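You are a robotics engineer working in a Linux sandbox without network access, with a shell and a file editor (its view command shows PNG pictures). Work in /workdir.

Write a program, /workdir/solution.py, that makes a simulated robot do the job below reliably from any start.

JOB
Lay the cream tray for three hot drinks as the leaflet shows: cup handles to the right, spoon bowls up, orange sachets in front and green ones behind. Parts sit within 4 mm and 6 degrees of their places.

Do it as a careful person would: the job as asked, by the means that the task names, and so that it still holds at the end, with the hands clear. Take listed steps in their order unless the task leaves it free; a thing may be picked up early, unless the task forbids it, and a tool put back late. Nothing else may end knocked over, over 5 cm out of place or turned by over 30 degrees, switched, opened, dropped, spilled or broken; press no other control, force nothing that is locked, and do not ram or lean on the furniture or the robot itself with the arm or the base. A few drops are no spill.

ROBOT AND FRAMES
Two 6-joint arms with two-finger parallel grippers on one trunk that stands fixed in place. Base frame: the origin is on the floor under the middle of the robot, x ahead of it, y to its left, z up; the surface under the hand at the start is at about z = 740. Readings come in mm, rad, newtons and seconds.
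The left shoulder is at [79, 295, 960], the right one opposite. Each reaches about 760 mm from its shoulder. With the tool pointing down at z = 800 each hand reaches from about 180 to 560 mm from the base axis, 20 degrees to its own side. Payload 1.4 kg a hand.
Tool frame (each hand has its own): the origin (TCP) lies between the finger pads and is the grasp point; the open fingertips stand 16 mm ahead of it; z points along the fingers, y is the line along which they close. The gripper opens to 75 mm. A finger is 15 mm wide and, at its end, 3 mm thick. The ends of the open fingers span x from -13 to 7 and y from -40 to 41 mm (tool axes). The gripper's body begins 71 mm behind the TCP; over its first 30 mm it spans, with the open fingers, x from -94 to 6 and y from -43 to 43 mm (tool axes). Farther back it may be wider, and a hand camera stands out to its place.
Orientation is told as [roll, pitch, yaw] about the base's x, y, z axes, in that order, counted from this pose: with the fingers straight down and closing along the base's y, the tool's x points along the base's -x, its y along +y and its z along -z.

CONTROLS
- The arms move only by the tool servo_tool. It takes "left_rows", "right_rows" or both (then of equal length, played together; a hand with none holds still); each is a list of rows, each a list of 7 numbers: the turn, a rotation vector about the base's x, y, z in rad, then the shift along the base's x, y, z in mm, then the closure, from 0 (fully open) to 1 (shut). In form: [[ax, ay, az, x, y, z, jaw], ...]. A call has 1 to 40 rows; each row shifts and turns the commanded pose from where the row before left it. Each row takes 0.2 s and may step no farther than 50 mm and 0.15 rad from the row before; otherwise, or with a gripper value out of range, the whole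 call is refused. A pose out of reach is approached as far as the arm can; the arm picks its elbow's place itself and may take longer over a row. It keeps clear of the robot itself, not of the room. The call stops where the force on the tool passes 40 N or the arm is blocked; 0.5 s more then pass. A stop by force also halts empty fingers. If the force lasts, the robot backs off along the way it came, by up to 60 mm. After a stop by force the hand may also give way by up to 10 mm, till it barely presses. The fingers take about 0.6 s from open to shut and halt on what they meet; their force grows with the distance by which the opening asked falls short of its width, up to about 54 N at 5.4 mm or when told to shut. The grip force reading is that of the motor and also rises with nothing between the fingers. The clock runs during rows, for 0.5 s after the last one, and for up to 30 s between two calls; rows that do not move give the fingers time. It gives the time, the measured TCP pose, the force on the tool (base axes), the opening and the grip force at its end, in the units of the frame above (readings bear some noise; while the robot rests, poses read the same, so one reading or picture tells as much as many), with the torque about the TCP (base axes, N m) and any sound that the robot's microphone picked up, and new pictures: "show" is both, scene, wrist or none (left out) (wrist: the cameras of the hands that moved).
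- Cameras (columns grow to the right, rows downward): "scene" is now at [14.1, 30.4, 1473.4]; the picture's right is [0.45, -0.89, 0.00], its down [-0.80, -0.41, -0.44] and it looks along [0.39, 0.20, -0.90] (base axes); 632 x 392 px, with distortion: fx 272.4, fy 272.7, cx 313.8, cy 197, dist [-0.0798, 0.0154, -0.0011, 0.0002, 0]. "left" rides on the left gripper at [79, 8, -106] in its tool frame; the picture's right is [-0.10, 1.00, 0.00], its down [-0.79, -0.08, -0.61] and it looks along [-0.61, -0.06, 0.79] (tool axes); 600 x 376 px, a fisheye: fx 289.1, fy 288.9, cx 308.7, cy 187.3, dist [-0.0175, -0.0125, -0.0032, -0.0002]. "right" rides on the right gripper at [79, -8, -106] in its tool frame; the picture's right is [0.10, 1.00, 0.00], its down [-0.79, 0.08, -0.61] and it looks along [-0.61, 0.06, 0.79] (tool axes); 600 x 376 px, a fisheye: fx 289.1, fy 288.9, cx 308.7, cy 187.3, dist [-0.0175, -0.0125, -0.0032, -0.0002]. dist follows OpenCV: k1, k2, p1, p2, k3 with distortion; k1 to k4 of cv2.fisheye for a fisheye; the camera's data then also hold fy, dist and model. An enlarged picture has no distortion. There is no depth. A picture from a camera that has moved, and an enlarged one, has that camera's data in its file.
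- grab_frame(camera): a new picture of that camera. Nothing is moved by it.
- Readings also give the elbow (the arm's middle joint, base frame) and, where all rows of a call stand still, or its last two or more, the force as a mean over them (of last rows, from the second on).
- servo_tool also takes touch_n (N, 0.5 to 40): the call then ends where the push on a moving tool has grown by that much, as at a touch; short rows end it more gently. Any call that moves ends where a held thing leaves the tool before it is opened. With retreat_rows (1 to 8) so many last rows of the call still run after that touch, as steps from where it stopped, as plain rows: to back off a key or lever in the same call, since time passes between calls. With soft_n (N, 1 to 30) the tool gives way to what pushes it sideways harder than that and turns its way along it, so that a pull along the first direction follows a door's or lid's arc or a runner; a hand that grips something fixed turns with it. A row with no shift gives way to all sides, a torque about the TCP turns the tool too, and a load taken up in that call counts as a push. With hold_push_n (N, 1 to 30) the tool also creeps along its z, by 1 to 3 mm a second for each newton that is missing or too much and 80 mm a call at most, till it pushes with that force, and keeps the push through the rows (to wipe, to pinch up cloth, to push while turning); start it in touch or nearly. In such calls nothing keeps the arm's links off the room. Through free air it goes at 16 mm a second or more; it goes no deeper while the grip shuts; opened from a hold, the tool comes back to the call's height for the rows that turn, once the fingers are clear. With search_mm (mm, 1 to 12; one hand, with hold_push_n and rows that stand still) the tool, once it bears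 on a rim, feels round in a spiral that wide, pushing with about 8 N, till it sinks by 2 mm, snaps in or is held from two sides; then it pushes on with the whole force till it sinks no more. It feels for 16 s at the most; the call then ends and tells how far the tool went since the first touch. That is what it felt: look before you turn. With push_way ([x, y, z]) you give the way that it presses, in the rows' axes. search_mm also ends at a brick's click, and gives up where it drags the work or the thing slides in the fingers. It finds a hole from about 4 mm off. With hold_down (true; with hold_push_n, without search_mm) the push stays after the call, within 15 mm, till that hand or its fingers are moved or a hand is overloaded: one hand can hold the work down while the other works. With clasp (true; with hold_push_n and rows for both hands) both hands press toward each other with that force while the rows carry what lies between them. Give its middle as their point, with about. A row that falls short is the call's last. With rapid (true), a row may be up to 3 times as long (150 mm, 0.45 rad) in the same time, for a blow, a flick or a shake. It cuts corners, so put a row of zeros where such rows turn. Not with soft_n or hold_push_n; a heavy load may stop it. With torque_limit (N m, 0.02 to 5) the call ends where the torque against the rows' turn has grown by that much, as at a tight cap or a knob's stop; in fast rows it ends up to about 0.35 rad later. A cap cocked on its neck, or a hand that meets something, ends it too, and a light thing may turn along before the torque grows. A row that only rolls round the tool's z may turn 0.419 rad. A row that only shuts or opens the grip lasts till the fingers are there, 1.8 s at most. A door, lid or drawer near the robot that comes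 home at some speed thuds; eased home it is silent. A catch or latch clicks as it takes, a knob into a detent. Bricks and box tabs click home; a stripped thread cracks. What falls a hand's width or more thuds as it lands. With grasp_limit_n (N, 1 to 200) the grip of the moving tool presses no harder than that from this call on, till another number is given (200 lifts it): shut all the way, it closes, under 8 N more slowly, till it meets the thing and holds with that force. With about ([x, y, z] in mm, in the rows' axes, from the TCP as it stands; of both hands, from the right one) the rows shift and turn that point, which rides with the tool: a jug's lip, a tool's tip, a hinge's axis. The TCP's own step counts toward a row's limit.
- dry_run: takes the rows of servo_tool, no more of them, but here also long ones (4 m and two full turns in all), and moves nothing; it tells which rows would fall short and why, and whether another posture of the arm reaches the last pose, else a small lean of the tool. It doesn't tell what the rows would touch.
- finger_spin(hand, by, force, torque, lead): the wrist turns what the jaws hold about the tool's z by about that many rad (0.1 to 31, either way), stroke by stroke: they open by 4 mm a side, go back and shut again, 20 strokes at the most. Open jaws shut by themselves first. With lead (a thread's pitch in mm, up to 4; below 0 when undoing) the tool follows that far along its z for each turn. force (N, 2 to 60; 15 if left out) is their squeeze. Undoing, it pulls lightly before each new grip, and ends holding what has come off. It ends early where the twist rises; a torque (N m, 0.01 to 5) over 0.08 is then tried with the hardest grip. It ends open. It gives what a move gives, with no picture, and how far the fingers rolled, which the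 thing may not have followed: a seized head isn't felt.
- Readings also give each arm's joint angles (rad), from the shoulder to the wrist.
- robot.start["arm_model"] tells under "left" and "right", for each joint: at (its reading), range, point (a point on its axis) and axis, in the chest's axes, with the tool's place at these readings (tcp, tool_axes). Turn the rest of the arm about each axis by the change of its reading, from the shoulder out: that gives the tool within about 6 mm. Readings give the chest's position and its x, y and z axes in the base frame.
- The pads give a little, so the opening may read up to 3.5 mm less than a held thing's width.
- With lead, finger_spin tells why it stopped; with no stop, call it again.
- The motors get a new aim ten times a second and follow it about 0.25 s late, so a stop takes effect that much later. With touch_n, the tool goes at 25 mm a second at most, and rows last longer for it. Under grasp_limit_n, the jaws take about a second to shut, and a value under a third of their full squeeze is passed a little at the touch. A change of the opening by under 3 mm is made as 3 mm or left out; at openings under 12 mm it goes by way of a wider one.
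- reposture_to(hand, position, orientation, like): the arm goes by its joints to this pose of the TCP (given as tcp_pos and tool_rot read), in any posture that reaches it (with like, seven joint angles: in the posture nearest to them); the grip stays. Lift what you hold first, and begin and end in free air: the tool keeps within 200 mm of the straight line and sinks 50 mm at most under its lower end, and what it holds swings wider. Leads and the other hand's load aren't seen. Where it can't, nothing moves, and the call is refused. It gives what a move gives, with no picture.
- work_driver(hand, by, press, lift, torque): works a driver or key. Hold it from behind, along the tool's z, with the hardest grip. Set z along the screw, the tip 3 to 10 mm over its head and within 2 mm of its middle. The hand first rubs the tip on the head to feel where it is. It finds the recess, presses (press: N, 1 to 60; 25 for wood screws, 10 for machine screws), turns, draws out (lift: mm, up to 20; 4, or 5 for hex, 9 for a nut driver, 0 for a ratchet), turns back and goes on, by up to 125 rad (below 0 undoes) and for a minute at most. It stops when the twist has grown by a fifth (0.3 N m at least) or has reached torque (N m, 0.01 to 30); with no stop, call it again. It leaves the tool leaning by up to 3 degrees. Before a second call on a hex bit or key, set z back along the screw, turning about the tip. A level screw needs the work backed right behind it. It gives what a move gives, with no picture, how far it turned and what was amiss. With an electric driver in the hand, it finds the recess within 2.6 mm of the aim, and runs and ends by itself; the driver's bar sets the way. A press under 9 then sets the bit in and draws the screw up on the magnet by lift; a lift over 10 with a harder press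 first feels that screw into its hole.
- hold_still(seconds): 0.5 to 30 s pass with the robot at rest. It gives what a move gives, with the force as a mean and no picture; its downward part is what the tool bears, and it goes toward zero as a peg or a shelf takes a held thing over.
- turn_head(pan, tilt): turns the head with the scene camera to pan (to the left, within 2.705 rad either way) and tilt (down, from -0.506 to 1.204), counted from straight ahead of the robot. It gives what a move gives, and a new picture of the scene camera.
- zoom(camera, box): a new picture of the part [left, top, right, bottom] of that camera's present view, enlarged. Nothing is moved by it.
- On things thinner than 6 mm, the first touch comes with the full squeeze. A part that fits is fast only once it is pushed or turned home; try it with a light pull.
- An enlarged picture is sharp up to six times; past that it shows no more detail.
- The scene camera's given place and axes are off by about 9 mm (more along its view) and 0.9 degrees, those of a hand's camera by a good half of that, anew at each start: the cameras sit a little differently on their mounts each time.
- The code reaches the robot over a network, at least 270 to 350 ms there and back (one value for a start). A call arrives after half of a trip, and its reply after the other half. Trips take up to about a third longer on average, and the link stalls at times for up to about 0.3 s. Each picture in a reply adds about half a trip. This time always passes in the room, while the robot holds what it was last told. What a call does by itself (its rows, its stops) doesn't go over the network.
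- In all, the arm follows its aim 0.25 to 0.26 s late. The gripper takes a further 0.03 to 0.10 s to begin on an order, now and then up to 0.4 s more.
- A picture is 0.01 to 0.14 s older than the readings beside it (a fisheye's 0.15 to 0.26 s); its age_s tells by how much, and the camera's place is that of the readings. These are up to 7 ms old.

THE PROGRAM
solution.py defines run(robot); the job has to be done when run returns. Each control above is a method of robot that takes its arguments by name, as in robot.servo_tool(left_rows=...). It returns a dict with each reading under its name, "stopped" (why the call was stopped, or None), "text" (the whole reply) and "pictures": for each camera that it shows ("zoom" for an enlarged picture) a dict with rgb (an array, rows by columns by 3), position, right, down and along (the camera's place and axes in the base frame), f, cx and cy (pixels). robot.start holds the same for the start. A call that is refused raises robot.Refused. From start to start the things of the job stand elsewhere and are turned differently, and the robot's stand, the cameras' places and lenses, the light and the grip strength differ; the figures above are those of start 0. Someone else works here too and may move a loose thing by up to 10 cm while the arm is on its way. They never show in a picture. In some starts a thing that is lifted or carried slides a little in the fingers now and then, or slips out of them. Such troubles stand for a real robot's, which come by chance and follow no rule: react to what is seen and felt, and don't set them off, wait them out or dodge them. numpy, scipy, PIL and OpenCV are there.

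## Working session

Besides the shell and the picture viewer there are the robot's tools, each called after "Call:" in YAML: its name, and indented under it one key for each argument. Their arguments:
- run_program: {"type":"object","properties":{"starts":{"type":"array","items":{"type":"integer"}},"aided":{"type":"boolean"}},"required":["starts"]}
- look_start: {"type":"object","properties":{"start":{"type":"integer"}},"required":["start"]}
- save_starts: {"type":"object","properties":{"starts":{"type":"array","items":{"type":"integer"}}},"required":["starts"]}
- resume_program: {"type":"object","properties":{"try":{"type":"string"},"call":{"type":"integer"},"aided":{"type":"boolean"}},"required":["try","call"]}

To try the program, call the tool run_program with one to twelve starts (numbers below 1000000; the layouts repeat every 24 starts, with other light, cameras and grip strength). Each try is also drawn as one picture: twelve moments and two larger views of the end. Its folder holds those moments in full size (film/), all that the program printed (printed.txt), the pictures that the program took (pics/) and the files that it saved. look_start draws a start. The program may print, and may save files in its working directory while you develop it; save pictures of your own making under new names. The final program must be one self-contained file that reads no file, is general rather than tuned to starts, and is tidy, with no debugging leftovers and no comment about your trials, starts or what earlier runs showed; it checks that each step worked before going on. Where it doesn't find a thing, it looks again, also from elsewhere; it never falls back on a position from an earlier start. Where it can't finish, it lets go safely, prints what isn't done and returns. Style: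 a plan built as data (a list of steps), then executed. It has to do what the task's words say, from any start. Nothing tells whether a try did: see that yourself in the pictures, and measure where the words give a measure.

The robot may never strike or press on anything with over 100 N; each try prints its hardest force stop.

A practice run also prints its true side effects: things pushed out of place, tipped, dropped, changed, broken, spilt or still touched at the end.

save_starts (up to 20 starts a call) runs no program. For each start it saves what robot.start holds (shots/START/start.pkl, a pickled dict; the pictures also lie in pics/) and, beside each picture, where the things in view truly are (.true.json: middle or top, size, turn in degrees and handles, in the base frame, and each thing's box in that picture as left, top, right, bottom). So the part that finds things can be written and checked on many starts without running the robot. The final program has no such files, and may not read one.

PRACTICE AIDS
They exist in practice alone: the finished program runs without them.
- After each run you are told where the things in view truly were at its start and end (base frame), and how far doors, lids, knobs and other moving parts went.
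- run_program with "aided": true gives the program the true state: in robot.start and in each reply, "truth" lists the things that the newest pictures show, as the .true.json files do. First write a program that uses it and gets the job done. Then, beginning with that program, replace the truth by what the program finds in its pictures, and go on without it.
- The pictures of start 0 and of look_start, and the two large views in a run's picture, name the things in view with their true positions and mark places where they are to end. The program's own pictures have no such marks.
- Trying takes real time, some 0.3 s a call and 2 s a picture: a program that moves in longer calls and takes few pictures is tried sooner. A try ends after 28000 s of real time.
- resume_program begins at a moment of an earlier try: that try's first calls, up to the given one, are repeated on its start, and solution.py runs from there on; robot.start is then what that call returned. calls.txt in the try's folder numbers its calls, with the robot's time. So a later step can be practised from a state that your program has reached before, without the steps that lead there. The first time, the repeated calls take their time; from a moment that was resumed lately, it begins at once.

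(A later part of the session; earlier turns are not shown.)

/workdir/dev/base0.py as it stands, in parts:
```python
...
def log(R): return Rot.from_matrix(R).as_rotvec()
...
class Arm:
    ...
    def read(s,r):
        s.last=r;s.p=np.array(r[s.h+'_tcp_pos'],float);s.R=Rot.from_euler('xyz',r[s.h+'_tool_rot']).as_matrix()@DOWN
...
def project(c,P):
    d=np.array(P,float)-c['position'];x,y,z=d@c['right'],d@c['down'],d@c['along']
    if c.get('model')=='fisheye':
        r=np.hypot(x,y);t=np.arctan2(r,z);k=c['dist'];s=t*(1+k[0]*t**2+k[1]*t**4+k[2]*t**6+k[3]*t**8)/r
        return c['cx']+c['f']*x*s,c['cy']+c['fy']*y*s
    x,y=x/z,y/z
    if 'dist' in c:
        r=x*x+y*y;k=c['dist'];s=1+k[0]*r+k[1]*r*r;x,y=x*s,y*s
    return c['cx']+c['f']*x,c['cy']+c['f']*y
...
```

View /workdir/m.png

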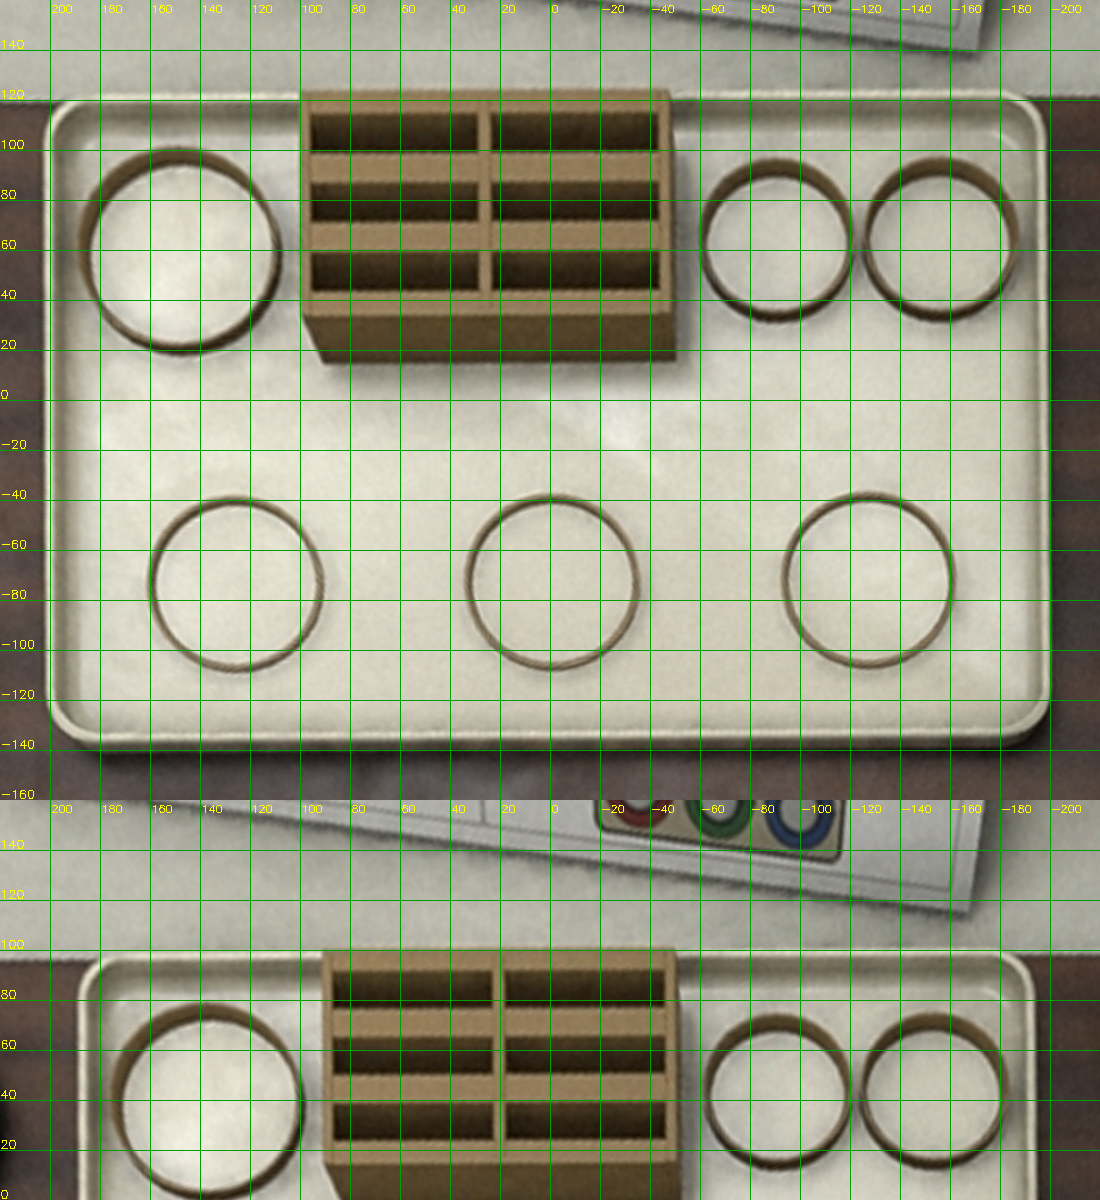

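```bash
mkdir -p /workdir/src && cd /workdir; cat > src/a_geom.py <<'E'
from dataclasses import dataclass, field
from itertools import product

import cv2
import numpy as np
from scipy.spatial.transform import Rotation

# ------------------------------------------------------------------ geometry
# Poses are 4 x 4 matrices, lengths are in mm.

X, Y, Z = np.eye(3)
DEG = np.pi / 180


def unit(v):
    v = np.asarray(v, float)
    return v / np.maximum(np.linalg.norm(v, axis=-1, keepdims=True), 1e-9)


def pose(position=(0, 0, 0), rotation=None):
    T = np.eye(4)
    T[:3, 3] = position
    if rotation is not None:
        T[:3, :3] = rotation
    return T


def rotvec_matrix(v):
    return cv2.Rodrigues(np.asarray(v, float))[0]


def rotvec(R):
    return Rotation.from_matrix(R[:3, :3]).as_rotvec()


def shift(x=0.0, y=0.0, z=0.0):
    return pose((x, y, z))


def turn(axis, degrees):
    return pose(rotation=rotvec_matrix(axis * degrees * DEG))


def inverse(T):
    return pose(-T[:3, :3].T @ T[:3, 3], T[:3, :3].T)


def apply(T, points):
    return np.asarray(points, float) @ T[:3, :3].T + T[:3, 3]


def nudged(T, delta):
    """T shifted by delta[:3] (mm) and turned about its own origin by delta[3:] (degrees), in outer axes."""
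    return pose(T[:3, 3] + delta[:3], rotvec_matrix(np.asarray(delta[3:]) * DEG) @ T[:3, :3])


def difference(A, B):
    """The delta for which nudged(B, delta) is A."""
    return np.r_[A[:3, 3] - B[:3, 3], rotvec(A[:3, :3] @ B[:3, :3].T) / DEG]


def yaw_of(T):
    return np.arctan2(T[1, 0] - T[0, 1], T[0, 0] + T[1, 1]) / DEG


def tilt_of(T):
    return np.arccos(np.clip(T[2, 2], -1, 1)) / DEG


def wrap(degrees, period=360.0):
    return (degrees + period / 2) % period - period / 2


def upright(x, y, z, yaw=0.0):
    return shift(x, y, z) @ turn(Z, yaw)


def norm(v):
    return float(np.linalg.norm(v))

E
cat > src/c_view.py <<'E'

# ------------------------------------------------------------------ pictures and edge fitting

class View:
    """One picture with its lens. `given` is the camera's pose as the robot reports it."""

    def __init__(self, picture):
        self.rgb = np.asarray(picture["rgb"], np.float32)
        self.height, self.width = self.rgb.shape[:2]
        axes = np.array([picture["right"], picture["down"], picture["along"]], float).T
        self.given = pose(picture["position"], Rotation.from_matrix(axes).as_matrix())
        self.focal = np.array([picture["f"], picture.get("fy", picture["f"])], float)
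        self.centre = np.array([picture["cx"], picture["cy"]], float) + PIXEL_ORIGIN
        self.fisheye = picture.get("model") == "fisheye"
        self.dist = np.asarray(picture.get("dist", np.zeros(5)), float)
        self.usable = np.ones((self.height, self.width), np.uint8)
        if self.fisheye:
            v, u = np.mgrid[:self.height, :self.width]
            self.usable[np.hypot(u - self.centre[0], v - self.centre[1]) > 1.0 * self.focal[0]] = 0

    def project(self, P):
        """Camera coordinates to pixels; what lies out of the lens's field gets far-off pixels."""
        k, xy, z = self.dist, P[..., :2], P[..., 2:]
        if self.fisheye:
            r = np.maximum(np.linalg.norm(xy, axis=-1, keepdims=True), 1e-9)
            t = np.minimum(np.arctan2(r, z), 1.5)
            t2 = t * t
            xy = xy / r * t * (1 + t2 * (k[0] + t2 * (k[1] + t2 * (k[2] + t2 * k[3]))))
        else:
            xy = xy / np.maximum(z, 1.0)
            r2 = np.minimum((xy * xy).sum(-1, keepdims=True), 3.0)
            x, y = xy[..., :1], xy[..., 1:]
            skew = np.concatenate([2 * k[2] * x * y + k[3] * (r2 + 2 * x * x),
                                   k[2] * (r2 + 2 * y * y) + 2 * k[3] * x * y], -1)
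            xy = xy * (1 + r2 * (k[0] + r2 * k[1])) + skew
        return xy * self.focal + self.centre

    def rays(self, pixels):
        """Pixels to unit directions in camera coordinates."""
        pixels = np.asarray(pixels, float)
        guess = (pixels - self.centre) / self.focal
        for _ in range(12):
            r = np.maximum(np.linalg.norm(guess, axis=-1, keepdims=True), 1e-9)
            d = (np.concatenate([guess / r * np.sin(r), np.cos(r)], -1) if self.fisheye
                 else np.concatenate([guess, np.ones_like(r)], -1))
            guess = guess + (pixels - self.project(100 * d)) / self.focal
        return unit(d)

    def sample(self, pixels, image=None):
        uv = np.asarray(pixels, np.float32)
        flat = uv.reshape(-1, 2)
        padded = np.pad(flat, ((0, -len(flat) % 256), (0, 0))).reshape(-1, 256, 2)
        out = cv2.remap(self.rgb if image is None else image, padded, None, cv2.INTER_LINEAR,
                        borderMode=cv2.BORDER_REPLICATE)
        return out.reshape(-1, *out.shape[2:])[:len(flat)].reshape(*uv.shape[:-1], *out.shape[2:])

    def shows(self, pixels, border=3):
        u, v = pixels[..., 0], pixels[..., 1]
        inside = (u >= border) & (u < self.width - border) & (v >= border) & (v < self.height - border)
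        rows = np.clip(v, 0, self.height - 1).astype(int)
        columns = np.clip(u, 0, self.width - 1).astype(int)
        return inside & (self.usable[rows, columns] > 0)


PIXEL_ORIGIN = -0.5

# What changes across an edge, from its inner to its outer side.
ANY, DARK, BRIGHT, RED, GREEN, BLUE, YELLOW, ORANGE, PURPLE = range(9)
HUES = np.array([[0, 0, 0], [0, 0, 0], [0, 0, 0], [1, -.7, -.3], [-.7, 1, -.3], [-1, 0, 1],
                 [.5, .5, -1], [1, 0, -1], [.2, -1, .8]], np.float32)


@dataclass
class Edges:
    """Points on a model's edges, with their tangents, outward directions, kinds and weights (0: hidden)."""
    at: np.ndarray
    along: np.ndarray
    out: np.ndarray
    kind: np.ndarray
    weight: np.ndarray

    @staticmethod
    def of(at, along, out, kind, weight=1.0):
        n = len(at)
        return Edges(at, np.broadcast_to(along, (n, 3)), np.broadcast_to(out, (n, 3)),
                     np.broadcast_to(kind, n), np.broadcast_to(weight, n).astype(float))

    @staticmethod
    def join(parts):
        return Edges(*(np.concatenate([getattr(p, name) for p in parts]) for name in Edges.__annotations__))

    def moved(self, T):
        R = T[:3, :3].T
        return Edges(apply(T, self.at), self.along @ R, self.out @ R, self.kind, self.weight)


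def edge_pixels(view, edges):
    """Pixels and outward unit normals of edges given in camera coordinates."""
    uv = view.project(edges.at)
    tangent = unit(view.project(edges.at + 0.3 * edges.along) - uv)
    normal = tangent[:, ::-1] * [1, -1]
    side = ((view.project(edges.at + 0.3 * edges.out) - uv) * normal).sum(1)
    return uv, normal * np.where(side < 0, -1, 1)[:, None]


def edge_strength(inner, outer, kind):
    """How well the colours on the two sides suit the kind of edge; about 0.1 and more for a plain one."""
    light_in, light_out = inner.sum(-1) + 30, outer.sum(-1) + 30
    level = light_in + light_out
    hue = HUES[kind].reshape(len(kind), *[1] * (inner.ndim - 2), 3)
    tint = (inner * hue).sum(-1) / light_in - (outer * hue).sum(-1) / light_out
    rise = (light_out - light_in) / level
    change = np.abs(outer - inner).sum(-1) / level
    kind = kind.reshape(-1, *[1] * (inner.ndim - 2))
    return np.select([kind == ANY, kind == DARK, kind == BRIGHT], [change, rise, -rise], tint), change


def find_edges(view, uv, normal, kind, reach):
    """Offset along each normal of the likeliest edge within reach (pixels), and its strength."""
    step = 0.5
    count = int(np.ceil(reach / step)) + 3
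    offsets = np.arange(-count, count + 1) * step
    line = uv[:, None] + offsets[:, None] * normal[:, None]
    across = normal[:, None, ::-1] * [1, -1]
    profile = sum(view.sample(line + s * across) for s in (-1.5, -.5, .5, 1.5)) / 4
    strength, change = edge_strength(profile[:, :-4], profile[:, 4:], kind)
    slope = np.linalg.norm(profile[:, 4:] - profile[:, :-4], axis=-1)
    offsets = offsets[2:-2]
    peak = (slope[:, 1:-1] >= slope[:, :-2]) & (slope[:, 1:-1] > slope[:, 2:])
    merit = np.sqrt(np.maximum(strength[:, 1:-1], 0)) * peak * np.exp(-0.5 * (offsets[1:-1] / reach) ** 2)
    best = merit.argmax(1) + 1
    rows = np.arange(len(uv))
    a, b, c = slope[rows, best - 1], slope[rows, best], slope[rows, best + 1]
    fine = np.clip(0.5 * (a - c) / np.minimum(a - 2 * b + c, -1e-6), -.5, .5)
    return offsets[best] + fine * step, np.where(merit.max(1) > 0, strength[rows, best], 0)


@dataclass
class Fit:
    x: np.ndarray
    covariance: np.ndarray
    found: list
    expected: list

    def support(self, *groups):
        """The share of the expected edge points of these groups (default: all) that the pictures bear out."""
        groups = groups or range(len(self.found))
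        return sum(self.found[g] for g in groups) / max(sum(self.expected[g] for g in groups), 8)


def fit_edges(model, spread, reaches=(8, 5, 3, 2, 1.5), start=None, visible=None):
    """Find the x for which model(x), a list of (view, edges in camera coordinates), lies on the pictures' edges.

    `spread` is the prior on x about zero: standard deviations or a covariance matrix.
    `visible(x, index, edges)` tells which points of a group are not hidden by something else.
    """
    spread = np.asarray(spread, float)
    prior = np.linalg.inv(spread if spread.ndim == 2 else np.diag(spread ** 2))
    x = np.zeros(len(prior)) if start is None else np.array(start, float)
    masks = None
    for round_, reach in enumerate(reaches):
        groups = model(x)
        if round_ in (0, 2):
            masks = [visible(x, i, e) if visible else True for i, (_, e) in enumerate(groups)]
        probes = [model(x + 0.01 * e) for e in np.eye(len(x))]
        rows, gaps, weights, owners, expected = [], [], [], [], []
        for i, (view, edges) in enumerate(groups):
            uv, normal = edge_pixels(view, edges)
            use = np.flatnonzero((edges.weight > 0) & view.shows(uv) & masks[i])
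            expected.append(len(use))
            if len(use) == 0:
                continue
            uv, normal = uv[use], normal[use]
            gap, strength = find_edges(view, uv, normal, edges.kind[use], reach)
            moved = view.project(np.array([p[i][1].at[use] for p in probes]))
            rows.append(((moved - uv) * normal).sum(-1).T / 0.01)
            gaps.append(gap)
            weights.append(edges.weight[use] * np.clip((strength - 0.015) / 0.06, 0, 1))
            owners.append(np.full(len(use), i))
        if not rows:
            return Fit(x, np.linalg.inv(prior), [0] * len(groups), expected)
        J, gap, weight, owner = np.vstack(rows), *map(np.concatenate, (gaps, weights, owners))
        dx = np.zeros(len(x))
        for scale in reach * np.array([1, .7, .5, .35, .35]):
            w = weight / (1 + ((gap - J @ dx) / scale) ** 2) ** 2 / (1.0 + 0.25 * reach) ** 2
            information = J.T @ (J * w[:, None]) + prior
            dx = np.linalg.solve(information, J.T @ (w * gap) - prior @ x)
        x = x + dx
    good = (np.abs(gap - J @ dx) < 1.2) & (weight > 0.1 * weight.max())
    return Fit(x, np.linalg.inv(information), list(np.bincount(owner[good], minlength=len(groups))), expected)


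def best_shift(view, edges, reach, mask=True):
    """The shift in the picture, within reach (pixels), that brings the edges onto the picture's, and its merit."""
    uv, normal = edge_pixels(view, edges)
    use = np.flatnonzero((edges.weight > 0) & view.shows(uv) & mask)
    if len(use) < 8:
        return np.zeros(2), 0.0
    use = use[::int(np.ceil(len(use) / 250))]
    step = max(1.0, reach / 18)
    image = cv2.GaussianBlur(view.rgb, (0, 0), 0.5 * step)
    axis = np.arange(-reach, reach + 1e-6, step)
    shifts = np.stack(np.meshgrid(axis, axis), -1).reshape(-1, 2)
    at, side = uv[use, None] + shifts, normal[use, None] * (0.5 + 0.5 * step)
    strength, _ = edge_strength(view.sample(at - side, image), view.sample(at + side, image), edges.kind[use])
    merit = edges.weight[use] @ (np.clip(strength, -.1, .15) * view.shows(at, 0)) / edges.weight[use].sum()
    best = (merit * (1 - 0.15 * (shifts ** 2).sum(1) / reach ** 2)).argmax()
    return shifts[best], float(merit[best])


def circle(radius, z, count):
    """Points, tangents and radial directions of a level circle."""
    a = np.arange(count) * 2 * np.pi / count
    radial = np.c_[np.cos(a), np.sin(a), np.zeros(count)]
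    return radius * radial + z * Z, radial[:, [1, 0, 2]] * [-1, 1, 0], radial


def segment(a, b, out, kind, weight=1.0, count=8):
    a, b = np.asarray(a, float), np.asarray(b, float)
    return Edges.of(a + np.linspace(0.08, 0.92, count)[:, None] * (b - a), unit(b - a), out, kind, weight)


def facing(eye, at, normal):
    """Cosine between a surface's normal and the way to the eye."""
    return (unit(eye - at) * normal).sum(-1)

E
cat > dev/lib.py <<'E'
import pickle,glob,os,sys,time
for f in sorted(glob.glob('/workdir/src/*.py')): exec(compile(open(f).read(),f,'exec'))
np.set_printoptions(precision=2,suppress=True,linewidth=170)
def draw(view,groups,s=2,masks=None,gamma=.7):
    im=cv2.resize((255*(view.rgb[...,::-1]/255)**gamma).astype(np.uint8),None,fx=s,fy=s,interpolation=cv2.INTER_CUBIC)
    for k,e in enumerate(groups):
        uv=view.project(e.at);ok=(e.weight>0)&view.shows(uv)
        if masks is not None: ok&=masks[k]
        for u in uv[ok]: cv2.circle(im,tuple(np.round(((u+.5)*s-.5)*16).astype(int)),14,(255,0,255),-1,cv2.LINE_AA,4)
    return im
def grid(ims,cols,out='/workdir/m.png'):
    H=max(i.shape[0] for i in ims);W=max(i.shape[1] for i in ims)
    M=np.zeros((H*((len(ims)+cols-1)//cols),W*cols,3),np.uint8)
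    for k,i in enumerate(ims): M[k//cols*H:k//cols*H+i.shape[0],k%cols*W:k%cols*W+i.shape[1]]=i
    cv2.imwrite(out,M)
E
cat > dev/traycal.py <<'E'
exec(open('/workdir/dev/lib.py').read())
S0=dict(fz=3.,sx=-60.,sy=128.,sri=32.,sro=35.,sh=2.,hx=71.,hy=150.,hri=38.,hro=41.,hh=8.,jx=76.,jy1=-91.,jy2=-157.,jri=28.,jro=31.,jh=8.,
 rx=71.,ry=21.,rhx=43.,rhy=71.,rz=38.,px=27.,py=35.,wx=7.5,wy=33.,ox=128.5,oy=198.5,oz=12.,rho=1.5)
NAMES=list(S0)
def collar(eye,x,y,ri,ro,z0,h,n=40):
    o=np.array([x,y,0.]);parts=[]
    for r,s in ((ro,1),(ri,-1)):
        at,al,rad=circle(r,z0,n);at=at+o
        f=facing(eye,at,s*rad)
        parts.append(Edges.of(at+np.outer(f<0,Z)*h,al,s*rad,DARK,np.where(f<0,1,.5)))
    return parts
def rect(cx,cy,hx,hy,z):
    for o,t,a,b in ((X,Y,hx,hy),(-X,Y,hx,hy),(Y,X,hy,hx),(-Y,X,hy,hx)):
        m=np.array([cx,cy,z])+o*a
        yield m-t*b,m+t*b,o,b
def tray_edges(eye,S):
    S=type('S',(),S);parts=[]
    for y in (-S.sy,0,S.sy):parts+=collar(eye,S.sx,y,S.sri,S.sro,S.fz,S.sh)
    parts+=collar(eye,S.hx,S.hy,S.hri,S.hro,S.fz,S.hh)
    for y in (S.jy1,S.jy2):parts+=collar(eye,S.jx,y,S.jri,S.jro,S.fz,S.jh)
    for a,b,o,h in rect(S.rx,S.ry,S.rhx,S.rhy,S.rz):
        f=facing(eye,a,o)>0;d=(S.fz-S.rz)*Z*f
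        parts.append(segment(a+d,b+d,o,DARK,.5 if f else 1,16))
    for i in (-1,0,1):
        for j in (-1,1):
            for a,b,o,h in rect(S.rx+i*S.px,S.ry+j*S.py,S.wx,S.wy,S.rz):
                parts.append(segment(a,b,o,DARK,1,8 if h>20 else 3))
    for a,b,o,h in rect(0,0,S.ox,S.oy,S.oz):
        e=segment(a,b,o,BRIGHT,1,30);n=unit(np.cross(e.along,eye-e.at));n*=np.sign(n@o)[:,None]
        e.at=e.at+S.rho*n;e.weight*=(facing(eye,e.at,o)<0.05)*.7;parts.append(e)
    E=Edges.join(parts)
    # rack occlusion
    d=eye-E.at;lo=np.array([S.rx-S.rhx,S.ry-S.rhy,0])+.5;hi=np.array([S.rx+S.rhx,S.ry+S.rhy,S.rz])-.5
    t0=(lo-E.at)/d;t1=(hi-E.at)/d
    tn=np.minimum(t0,t1).max(1);tf=np.maximum(t0,t1).min(1)
    E.weight*=~((tf>tn)&(tf>0))
    return E
HM=np.zeros((376,600),np.uint8)
def handmask(h):
    m=np.ones((376,600),np.uint8)
    P=np.array([[235,160],[245,320],[380,310],[380,145],[405,145],[530,300],[530,376],[100,376],[110,290],[215,160]])
    if h=='right':P=np.c_[617-P[:,0],P[:,1]]
    cv2.fillPoly(m,[P],0);return m
def views(run):
    L=pickle.load(open(f'/workdir/runs/{run}/log.pkl','rb'));V=[]
    tr=[t for t in [e for e in L if 'scene' in e][0]['scene']['truth'] if 'tray' in t['name']][0]
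    TT=upright(*tr['centre'][:2],749,tr['yaw']+90)
    for e in L:
        if 'zoom' in e: v=View(e['zoom']);v.h='scene'
        elif 'scene' in e: v=View(e['scene']['pictures']['scene']);v.h='scene'
        elif e['r']['pictures']:
            v=View(e['r']['pictures'][e['h']]);v.h=e['h'];v.usable&=handmask(v.h)
        else: continue
        v.e=e;v.cam=inverse(TT)@v.given;V.append(v)
    return V,TT
def cam_model(v,S):
    def model(x):
        C=nudged(v.cam,x[:6]);s=dict(S)
        if len(x)>6: s={k:S[k]+x[6+i] for i,k in enumerate(NAMES)}
        return [(v,tray_edges(v.cam[:3,3],s).moved(inverse(C)))]
    return model
def locate(v,S):
    E=tray_edges(v.cam[:3,3],S).moved(inverse(v.cam))
    sh,m=best_shift(v,E,.13*v.focal[0] if v.h!='scene' else .04*v.focal[0])
    uv=v.project(E.at);c=uv[v.shows(uv)].mean(0) if v.shows(uv).any() else v.centre
    a,b=v.rays([c+sh,c]);w=v.cam[:3,:3]@np.cross(a,b)/DEG
    f=fit_edges(cam_model(v,S),[10,10,10,4,4,4],(12,12,8,8,5,3,2,1.5),start=np.r_[0,0,0,w])
    v.cam=nudged(v.cam,f.x);v.f=f;return f
if __name__=='__main__':
    V,TT=views('007_start18');ims=[]
    for v in V[:14]:
        t=time.time();f=locate(v,S0);print(v.h,f.x,f.found,f.expected,time.time()-t)
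        ims.append(draw(v,[cam_model(v,S0)(np.zeros(6))[0][1]],1.4))
    grid([ims[i] for i in (2,3,6,7)],2)
E
python3 dev/traycal.py
```

```text
scene [-3.31  0.35 -1.76  0.03 -1.05 -0.05] [np.int64(724)] [753] 0.1938939094543457
scene [ 7.08  4.47  3.66 -0.25 -0.25 -0.16] [np.int64(656)] [753] 0.2485790252685547
scene [ 2.53  5.64 -2.41 -0.13 -0.67 -0.41] [np.int64(330)] [436] 0.2447347640991211
scene [-0.    0.39  0.06  0.   -0.76 -0.05] [np.int64(396)] [493] 0.22276926040649414
scene [ 8.4   0.51 -1.35  0.17 -0.31 -0.2 ] [np.int64(347)] [414] 0.20360040664672852
scene [ 6.36 -6.12  5.88  0.62 -0.25 -0.22] [np.int64(264)] [356] 0.18660449981689453
left [ -8.44   1.95 -13.11  -2.11   0.79   2.97] [np.int64(498)] [621] 0.218780517578125
left [-11.35   8.99  -8.8   -1.47   0.25   2.94] [np.int64(473)] [627] 0.21009302139282227
left [-5.42  3.55 -6.88 -0.95  0.14  2.83] [np.int64(372)] [508] 0.20371484756469727
left [ 2.82 -0.82 -2.61  0.37  1.68  2.92] [np.int64(457)] [565] 0.21144437789916992
left [-10.48   9.56 -11.06  -1.46   0.7    2.84] [np.int64(487)] [637] 0.224290132522583
left [-1.42 -0.83 -5.85 -1.26  0.93  2.23] [np.int64(451)] [567] 0.22303557395935059
left [ -0.32  14.98 -10.1   -0.33   1.21   3.09] [np.int64(281)] [421] 0.2227935791015625
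left [-0.17 -2.49 -3.1  -0.74  1.34  2.67] [np.int64(498)] [649] 0.22092509269714355
```

View /workdir/m.png

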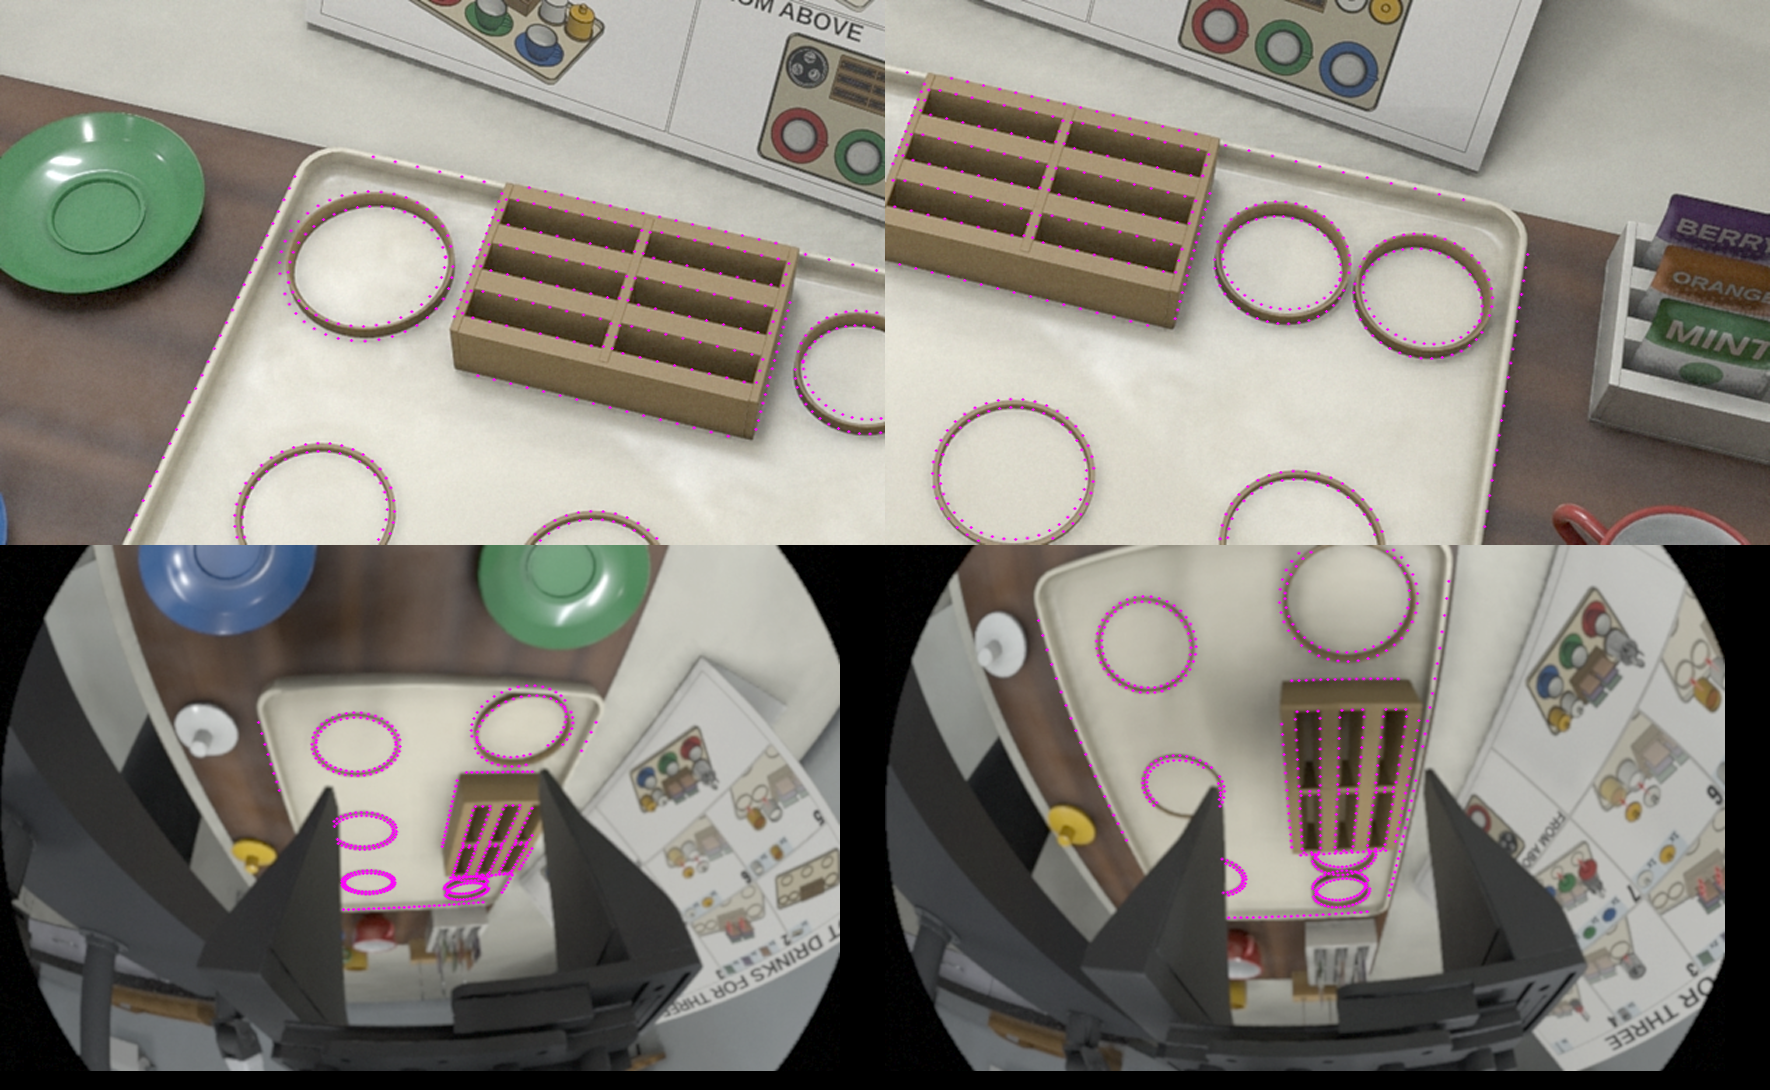

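```bash
cd /workdir; cat > dev/t.py <<'E'
__name__='x'
exec(open('/workdir/dev/traycal.py').read())
S=dict(S0);S.update(hy=148,hri=37.5,hro=40)
A={r:views(r) for r in ('007_start18','007_start14')}
V=[v for r in A for v in A[r][0]]
for v in V: v.cam0=v.cam.copy();locate(v,S)
G=[v for v in V if v.f.support()>.55 and v.f.expected[0]>150];print(len(G),len(V))
def lin(v,S,reach):
    m=cam_model(v,S);n=6+len(NAMES);e=m(np.zeros(n))[0][1];uv,nm=edge_pixels(v,e)
    use=np.flatnonzero((e.weight>0)&v.shows(uv));gap,st=find_edges(v,uv[use],nm[use],e.kind[use],reach)
    J=np.array([((v.project(m(.01*d)[0][1].at[use])-uv[use])*nm[use]).sum(1)/.01 for d in np.eye(n)]).T
    w=e.weight[use]*np.clip((st-.015)/.06,0,1)/(1+(gap/(.5*reach))**2)**2
    return J,gap,w
for reach in (5,4,3,2,1.5):
    H=np.zeros((len(NAMES),)*2);b=np.zeros(len(NAMES));st=[];rs=[]
    for v in G[::1 if reach<3 else 2]:
        J,g,w=lin(v,S,reach);Hh=J.T@(J*w[:,None]);bb=J.T@(w*g);Ai=np.linalg.inv(Hh[:6,:6]+1e-3*np.eye(6))
        H+=Hh[6:,6:]-Hh[6:,:6]@Ai@Hh[:6,6:];b+=bb[6:]-Hh[6:,:6]@Ai@bb[:6];rs.append(np.sqrt((w*g*g).sum()/w.sum()))
    P=np.full(len(NAMES),.1)
    for k in ('rz','sy'):P[NAMES.index(k)]=1e7
    d=np.linalg.solve(H+np.diag(P),b)
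    S={k:S[k]+d[i] for i,k in enumerate(NAMES)}
    print(reach,np.mean(rs),{k:round(float(x),2) for k,x in S.items()})
    for v in G:
        v.f=fit_edges(cam_model(v,S),[10,10,10,4,4,4],(reach,2,1.5));v.cam=nudged(v.cam,v.f.x)
pickle.dump(S,open('dev/S.pkl','wb'))
out={}
for r in A:
    out[r]=[]
    for v in A[r][0]:
        if v in G: out[r].append(dict(h=v.h,cam=A[r][1]@v.cam,given=v.given,cov=v.f.covariance,sup=v.f.support(),e={k:({a:b for a,b in x.items() if a!='pictures'} if k=='r' else x) for k,x in v.e.items() if k not in('zoom','scene')}))
pickle.dump(out,open('dev/campos.pkl','wb'))
for v in V[:6]:print(difference(v.cam,v.cam0),np.sqrt(np.diag(v.f.covariance)))
E
time python3 dev/t.py
```

```text
195 196
5 0.7022160682881406 {'fz': 4.51, 'sx': -61.34, 'sy': 128.0, 'sri': 32.47, 'sro': 35.4, 'sh': 2.06, 'hx': 72.23, 'hy': 148.69, 'hri': 37.66, 'hro': 40.25, 'hh': 6.32, 'jx': 75.56, 'jy1': -91.99, 'jy2': -157.93, 'jri': 28.46, 'jro': 31.3, 'jh': 6.57, 'rx': 72.39, 'ry': 21.04, 'rhx': 43.71, 'rhy': 71.54, 'rz': 38.0, 'px': 26.92, 'py': 35.0, 'wx': 7.57, 'wy': 32.53, 'ox': 127.62, 'oy': 198.06, 'oz': 17.52, 'rho': 1.68}
4 0.38031782968675343 {'fz': 4.73, 'sx': -61.55, 'sy': 128.0, 'sri': 32.53, 'sro': 35.48, 'sh': 2.09, 'hx': 72.3, 'hy': 148.73, 'hri': 37.66, 'hro': 40.27, 'hh': 6.12, 'jx': 75.37, 'jy1': -92.14, 'jy2': -158.1, 'jri': 28.6, 'jro': 31.37, 'jh': 6.27, 'rx': 72.5, 'ry': 21.02, 'rhx': 43.9, 'rhy': 71.74, 'rz': 38.0, 'px': 26.93, 'py': 34.99, 'wx': 7.57, 'wy': 32.5, 'ox': 127.66, 'oy': 197.95, 'oz': 17.96, 'rho': 1.8}
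3 0.31939674467032514 {'fz': 4.74, 'sx': -61.59, 'sy': 128.0, 'sri': 32.53, 'sro': 35.49, 'sh': 2.1, 'hx': 72.29, 'hy': 148.73, 'hri': 37.65, 'hro': 40.26, 'hh': 6.12, 'jx': 75.33, 'jy1': -92.17, 'jy2': -158.14, 'jri': 28.63, 'jro': 31.38, 'jh': 6.18, 'rx': 72.48, 'ry': 21.01, 'rhx': 43.9, 'rhy': 71.83, 'rz': 38.0, 'px': 26.93, 'py': 34.99, 'wx': 7.58, 'wy': 32.49, 'ox': 127.71, 'oy': 197.98, 'oz': 17.97, 'rho': 1.79}
2 0.2688064650178296 {'fz': 4.69, 'sx': -61.66, 'sy': 128.0, 'sri': 32.52, 'sro': 35.5, 'sh': 2.08, 'hx': 72.23, 'hy': 148.72, 'hri': 37.62, 'hro': 40.22, 'hh': 6.2, 'jx': 75.28, 'jy1': -92.15, 'jy2': -158.15, 'jri': 28.61, 'jro': 31.39, 'jh': 6.14, 'rx': 72.39, 'ry': 21.03, 'rhx': 43.86, 'rhy': 71.87, 'rz': 38.0, 'px': 26.94, 'py': 34.99, 'wx': 7.58, 'wy': 32.5, 'ox': 127.67, 'oy': 197.88, 'oz': 17.83, 'rho': 1.92}
1.5 0.23487011247504155 {'fz': 4.66, 'sx': -61.7, 'sy': 128.0, 'sri': 32.51, 'sro': 35.49, 'sh': 2.07, 'hx': 72.22, 'hy': 148.72, 'hri': 37.59, 'hro': 40.2, 'hh': 6.25, 'jx': 75.27, 'jy1': -92.15, 'jy2': -158.16, 'jri': 28.58, 'jro': 31.39, 'jh': 6.12, 'rx': 72.34, 'ry': 21.04, 'rhx': 43.82, 'rhy': 71.88, 'rz': 38.0, 'px': 26.95, 'py': 34.99, 'wx': 7.58, 'wy': 32.5, 'ox': 127.61, 'oy': 197.8, 'oz': 17.73, 'rho': 2.01}
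[-12.97   3.13  -3.4   -0.01  -1.65  -0.46] [5.15 6.18 3.92 0.38 0.41 0.22]
[ 2.55  6.06  8.94 -0.25 -0.34 -0.47] [2.34 2.66 1.73 0.17 0.19 0.08]
[-1.17  4.56  6.28 -0.15 -0.64 -0.42] [2.8  2.8  1.88 0.17 0.21 0.11]
[-2.8   7.07  5.52 -0.31 -0.76 -0.49] [2.42 2.57 1.9  0.16 0.2  0.08]
[-1.35  4.75  5.99 -0.15 -0.66 -0.44] [2.47 2.45 2.03 0.17 0.2  0.08]
[-2.47  5.05  6.12 -0.17 -0.73 -0.44] [2.58 3.31 1.94 0.23 0.21 0.08]<string>:34: RuntimeWarning: divide by zero encountered in divide

real	2m12.530s
user	2m57.662s
sys	0m2.122s
```

```bash
cd /workdir; cat > src/b_arm.py <<'E'

# ------------------------------------------------------------------ arm kinematics

DOWN = pose(rotation=np.diag([-1.0, 1.0, -1.0]))
LIMITS = np.array([[-2.58, 3.01], [-1.535, 2.059], [0.035, 3.054], [-1.535, 1.535], [0.035, 3.106], [-2.059, 2.059]])
UPPER_ARM, FOREARM, FOREARM_BEND, WRIST_LINK = 264.0, np.hypot(60, 245), np.arctan2(60, 245), 74.0
WRIST_IN_TOOL = np.array([-44.0, 0.0, -166.3])


class Chain:
    """Forward and closed-form inverse kinematics of one arm; side is 1 for the left one, -1 for the right."""

    def __init__(self, side):
        self.side = side
        self.points = np.array([[60, 0, 919], [80, 0, 960], [80, 0, 1224], [20, 0, 1469], [20, 0, 1543],
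                                [20, 0, 1543]]) + 300.0 * side * Y
        self.axes = np.array([-side * Z, Y, Y, Y, -side * X, Y])
        self.rest = pose((64, 133.7 * side, 1543), np.array([X, -side * Z, side * Y]))

    def links(self, q):
        """The motion of each link from its place at zero angles."""
        T, moves = np.eye(4), []
        for point, axis, angle in zip(self.points, self.axes, q):
            R = rotvec_matrix(axis * angle)
            T = T @ pose(point - R @ point, R)
            moves.append(T)
        return moves

    def tool(self, q):
        return self.links(q)[-1] @ self.rest

    def joints(self, T):
        """Joint angles for tool poses (..., 4, 4), and by how many mm the arm could still stretch."""
        R, s = T[..., :3, :3], self.side
        wrist = T[..., :3, 3] + R @ WRIST_IN_TOOL - [60, 300 * s, 960]
        heading = np.arctan2(wrist[..., 1], wrist[..., 0])
        out = np.stack([np.cos(heading), np.sin(heading), 0 * heading], -1)
        across = np.cross(Z, out)
        z = R[..., 2]
        z_out = (z * out).sum(-1)
        pitch = np.arctan2(z_out, z[..., 2]) % (2 * np.pi)
        yaw = np.arctan2(np.hypot(z_out, z[..., 2]), -s * (z * across).sum(-1))
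        r = (wrist * out).sum(-1) - 20 - WRIST_LINK * np.sin(pitch)
        h = wrist[..., 2] - WRIST_LINK * np.cos(pitch)
        span = np.hypot(r, h)
        bend = np.arccos(np.clip((span ** 2 - UPPER_ARM ** 2 - FOREARM ** 2) / (2 * UPPER_ARM * FOREARM), -1, 1))
        shoulder = np.arctan2(r, h) - np.arctan2(FOREARM * np.sin(bend), UPPER_ARM + FOREARM * np.cos(bend))
        elbow = bend + FOREARM_BEND
        x0 = np.cos(pitch)[..., None] * out - np.sin(pitch)[..., None] * Z
        roll = -s * np.arctan2((R[..., 0] * np.cross(z, x0)).sum(-1), (R[..., 0] * x0).sum(-1))
        return (np.stack([-s * heading, shoulder, elbow, pitch - shoulder - elbow, yaw, -roll], -1),
                UPPER_ARM + FOREARM - span)

E
cat > dev/armfit.py <<'E'
exec(open('/workdir/dev/lib.py').read())
from scipy.optimize import least_squares
C=Chain(1);q=np.array([.3,.6,1.2,.3,1.2,.5]);print(C.joints(C.tool(q)));C=Chain(-1);print(C.joints(C.tool(q)))
D=pickle.load(open('/workdir/dev/campos.pkl','rb'))
def gravity(C,q):
    M=C.links(q);y=300*C.side
    com=[([80,y,1090],1.2,1),([50,y,1350],1.0,2),([0,y,1520],.45,3),([20,y-10*C.side,1543],.4,4),([25,y-80*C.side,1543],.7,5)]
    tau=np.zeros(6)
    for j in range(6):
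        p=apply(M[j],C.points[j]);a=M[j][:3,:3]@C.axes[j]
        for c,m,l in com:
            if l>=j: tau[j]+=a@np.cross((apply(M[l],c)-p)/1000,[0,0,-9.81*m])
    return tau
def data(run,h):
    C=Chain(1 if h=='left' else -1);out=[]
    for d in D[run]:
        if d['h']!=h:continue
        r=d['e']['r'];T=pose(r[h+'_tcp_pos'],Rotation.from_euler('xyz',r[h+'_tool_rot']).as_matrix())@DOWN
        q=C.joints(T)[0];out.append(dict(q=q,T=T,mount=inverse(T)@d['given'],cam=d['cam'],cov=d['cov'],dq=d['e']['q1']-d['e']['q0'],tau=gravity(C,q),lag=d['e']['q1']-q))
    return C,out
if __name__=='__main__':
  for run in D:
    for h in ('left','right'):
        C,O=data(run,h);M0=O[0]['mount']
        def res(x,w=True):
            R=[]
            for o in O:
                q=o['q']+DEG*(x[:6]+x[12:18]*o['tau'])
                d=difference(C.tool(q)@nudged(M0,x[6:12]),o['cam']);R.append(d*[1,1,1,4,4,4] if w else d)
            return np.r_[np.ravel(R),x/np.r_[[3]*6,[3]*3,[.4]*3,[2]*6]] if w else np.array(R)
        f=least_squares(res,np.zeros(18));print(run,h,f.x[:6],f.x[6:12],f.x[12:],'rms',res(f.x,False).std(0))
        if run.endswith('18') and h=='left':
            for o in O:
                qt=C.joints(o['cam']@inverse(nudged(M0,f.x[6:12])))[0]
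                print((qt-o['q'])/DEG,o['tau'][1:],np.sign(o['dq']).astype(int))
E
python3 dev/armfit.py
```

```text
(array([ 0.3,  0.6,  1.2,  0.3,  1.2, -0.5]), np.float64(58.28516672901014))
(array([ 0.3,  0.6,  1.2,  0.3,  1.2, -0.5]), np.float64(58.28516672901014))
007_start18 left [  -5.59  -41.3   -49.3    25.98   -3.12 -134.67] [-79.63  51.73 144.34  -0.88  -1.27   0.22] [-0.    2.13  8.95  9.65 47.02 34.64] rms [68.97 54.83 16.26  9.87  7.03 86.67]
[-23.89  -4.04 -19.79  32.22   0.61  21.64] [ 7.04  5.14  0.19  0.2  -0.  ] [ 1 -1  1 -1 -1 -1]
[-14.28 -12.97 -11.01  27.71  -0.67  11.28] [ 9.45  5.26  0.21  0.09 -0.  ] [ 1  1 -1  1  1  1]
[  9.28 -17.02  -3.91  24.78  -2.42 -12.61] [10.59  5.03  0.   -0.11  0.01] [ 1  1 -1  1  1  1]
[ 13.14   2.02 -36.18  35.75  -2.03 -16.24] [ 8.35  5.16  0.08 -0.03  0.  ] [ 1 -1  1  1 -1  1]
[-19.18 -12.27 -10.46  28.32  -2.79  16.29] [ 8.29  5.45  0.43  0.13 -0.01] [-1 -1  1 -1 -1 -1]
[ 15.42 -16.78 -10.54  31.56  -1.01 -18.45] [ 7.09  5.13  0.23 -0.09  0.01] [-1 -1  1  1  1  1]
[-22.42 -14.85 -12.2   31.69  -1.82  19.22] [ 7.16  4.7   0.33  0.1  -0.  ] [ 1  1  1 -1 -1 -1]
[ 10.92  -8.82 -20.06  30.57  -2.21 -13.76] [ 9.34  5.09  0.08 -0.01  0.  ] [-1  1 -1  1  1  1]
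[ -3.66 -19.53  -0.67  22.81  -0.61   0.5 ] [10.95  5.25  0.16  0.04 -0.  ] [ 1  1 -1  1 -1 -1]
[ 17.5    4.59 -38.46  34.21  -2.55 -20.43] [ 4.9   4.99  0.08 -0.01 -0.  ] [-1 -1  1 -1  1  1]
[  9.68  22.3  -70.93  49.38  -2.01 -12.59] [ 9.46  5.09  0.13 -0.04  0.  ] [ 1  1 -1  1  1  1]
[ 17.5    9.73 -42.93  36.13  -0.97 -20.65] [ 6.19  5.28  0.24 -0.09  0.  ] [-1 -1  1 -1  1 -1]
[ 10.52  -2.19 -24.7   29.06  -0.34 -13.74] [12.67  5.44  0.34 -0.06  0.01] [ 1  1 -1  1 -1 -1]
[  4.14 -16.1  -10.28  29.06  -1.1   -7.26] [ 8.9   5.24  0.15 -0.02  0.  ] [-1 -1  1  1 -1 -1]
[ 12.21 -21.28   0.57  23.42   0.34 -14.95] [ 9.53  5.17  0.4  -0.04  0.  ] [-1  1  1 -1  1  1]
[  5.77 -18.89  -1.4   22.58  -0.67  -8.98] [10.61  5.38  0.28  0.   -0.  ] [ 1  1 -1  1 -1 -1]
[-30.41  -6.46 -21.39  35.93  -1.12  27.95] [ 4.48  5.17  0.29  0.14 -0.  ] [-1 -1  1 -1 -1 -1]
[-15.38 -26.03  -6.11  34.33  -3.81  11.7 ] [ 5.75  5.26  0.5  -0.   -0.01] [ 1  1 -1 -1  1  1]
[-14.94 -26.27  -5.72  34.09  -3.69  11.51] [ 5.81  5.26  0.5  -0.   -0.01] [-1  1 -1  1 -1 -1]
[-14.79 -26.22  -5.62  33.95  -3.76  11.38] [ 5.85  5.26  0.5  -0.   -0.01] [-1  1 -1  1 -1 -1]
[-14.73 -26.15  -5.61  33.91  -3.65  11.32] [ 5.84  5.27  0.5  -0.   -0.01] [-1 -1  1 -1 -1 -1]
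[-14.8  -26.05  -5.66  33.94  -3.68  11.41] [ 5.83  5.27  0.5  -0.   -0.01] [-1 -1  1 -1 -1 -1]
[-14.85 -26.11  -5.58  33.83  -3.72  11.44] [ 5.83  5.28  0.5  -0.   -0.01] [ 0 -1 -1  1  0  1]
[-14.84 -25.76  -5.8   33.78  -3.74  11.45] [ 5.84  5.3   0.51 -0.   -0.01] [ 0 -1 -1  1  0 -1]
[-15.11 -25.67  -6.09  33.96  -3.79  11.55] [ 5.77  5.31  0.51 -0.   -0.01] [ 1 -1  1 -1  1  1]
[-15.46 -25.71  -6.22  34.13  -3.76  11.73] [ 5.72  5.3   0.51 -0.   -0.01] [ 1 -1  1 -1  1  1]
[-15.43 -25.79  -6.09  34.02  -3.78  11.75] [ 5.74  5.31  0.51 -0.   -0.01] [ 1  1 -1  1  1  1]
[-15.35 -25.95  -5.94  33.95  -3.83  11.67] [ 5.75  5.31  0.51 -0.   -0.01] [ 1  1 -1  1  1  1]
[ 20.12 -27.18  -0.63  35.72   3.82 -23.16] [ 5.71  5.31  0.6  -0.13  0.01] [-1 -1  1 -1  1  1]
[ 22.73  10.84 -33.39  40.42   0.66 -30.62] [ 6.85  4.88  0.49 -0.37  0.01] [-1  1 -1 -1  1  1]
[ -4.7  -25.47   6.27  22.21  -0.87   1.73] [10.06  5.21  0.24  0.09 -0.01] [-1  1 -1  1 -1 -1]
[-20.47 -13.76 -15.65  32.76  -2.31  17.11] [ 6.13  5.22  0.32  0.06 -0.01] [-1 -1  1 -1  1 -1]
[-27.93 -18.14 -14.68  37.34  -3.98  24.38] [ 4.71  4.86  0.41  0.07 -0.01] [ 1 -1  1 -1 -1 -1]
[ 10.44 -11.62 -17.63  29.83  -1.48 -13.52] [ 9.    4.92  0.15  0.03 -0.  ] [ 1  1 -1  1 -1  1]
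[  9.02   8.1  -44.85  37.54  -0.96 -11.89] [ 6.09  4.64  0.28 -0.07  0.  ] [ 1 -1  1 -1  1  1]
[  7.21 -17.28 -25.94  42.82   2.68  -9.08] [4.69 5.08 1.03 0.07 0.02] [-1 -1  1 -1 -1 -1]
[ 17.24  -2.79 -29.87  33.95  -2.69 -20.39] [ 6.21  4.87  0.07 -0.03  0.  ] [-1  1 -1  1  1 -1]
[-13.7   -3.82 -27.61  33.31  -0.21  10.45] [ 9.11  5.29  0.18  0.02 -0.  ] [ 1  1 -1  1 -1 -1]
[ 14.83  -3.21 -29.37  34.69  -2.44 -17.77] [ 6.98  5.15  0.07 -0.03  0.  ] [-1 -1  1 -1  1  1]
[  5.51 -26.45  11.05  17.08  -0.47  -8.12] [10.99  5.43  0.44  0.05 -0.  ] [ 1  1 -1  1  1  1]
[  8.09  27.88 -72.54  44.84  -2.03 -11.  ] [ 6.17  5.1   0.1  -0.03  0.  ] [-1 -1  1  1  1  1]
[  5.69  25.91 -68.75  43.49  -1.41  -8.62] [ 8.59  5.29  0.19 -0.06  0.  ] [ 1  1 -1  1  1  1]
[ 12.7  -13.45 -16.09  32.09  -2.17 -16.05] [ 7.46  4.94  0.06 -0.04  0.  ] [-1 -1  1 -1 -1 -1]
[ 10.49  -6.7  -34.05  38.74   0.14 -13.58] [3.57 4.6  0.42 0.12 0.01] [-1 -1  1 -1 -1  1]
[  7.92  24.2  -77.    52.62  -1.18 -10.91] [8.82 5.23 0.26 0.02 0.  ] [ 1  1 -1  1  1  1]
007_start18 right [ -2.78 -32.19  -4.63 -28.85   0.66 -77.73] [-142.77  -56.68  -18.82   -3.62    5.77    1.16] [  0.     0.91   9.42   3.28   2.49 511.47] rms [57.27 58.44 29.63 28.57 11.35 84.9 ]
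007_start14 left [-12.69 -37.21  35.85  25.99 -18.23  -9.31] [-145.29  -15.8   150.92  -17.56   -2.71    0.44] [ -0.     1.7   -6.87  -4.86 110.21 105.43] rms [57.97 57.37 23.23 23.77 23.25 96.07]
007_start14 right [ -0.92   2.78   1.67   1.05 178.4    9.56] [   6.84  -13.01 -121.02 -176.49   16.38    0.63] [ 0.   -0.1  -0.69  2.37 -2.65  0.83] rms [1.13 2.09 2.8  1.34 1.52 0.64]
```

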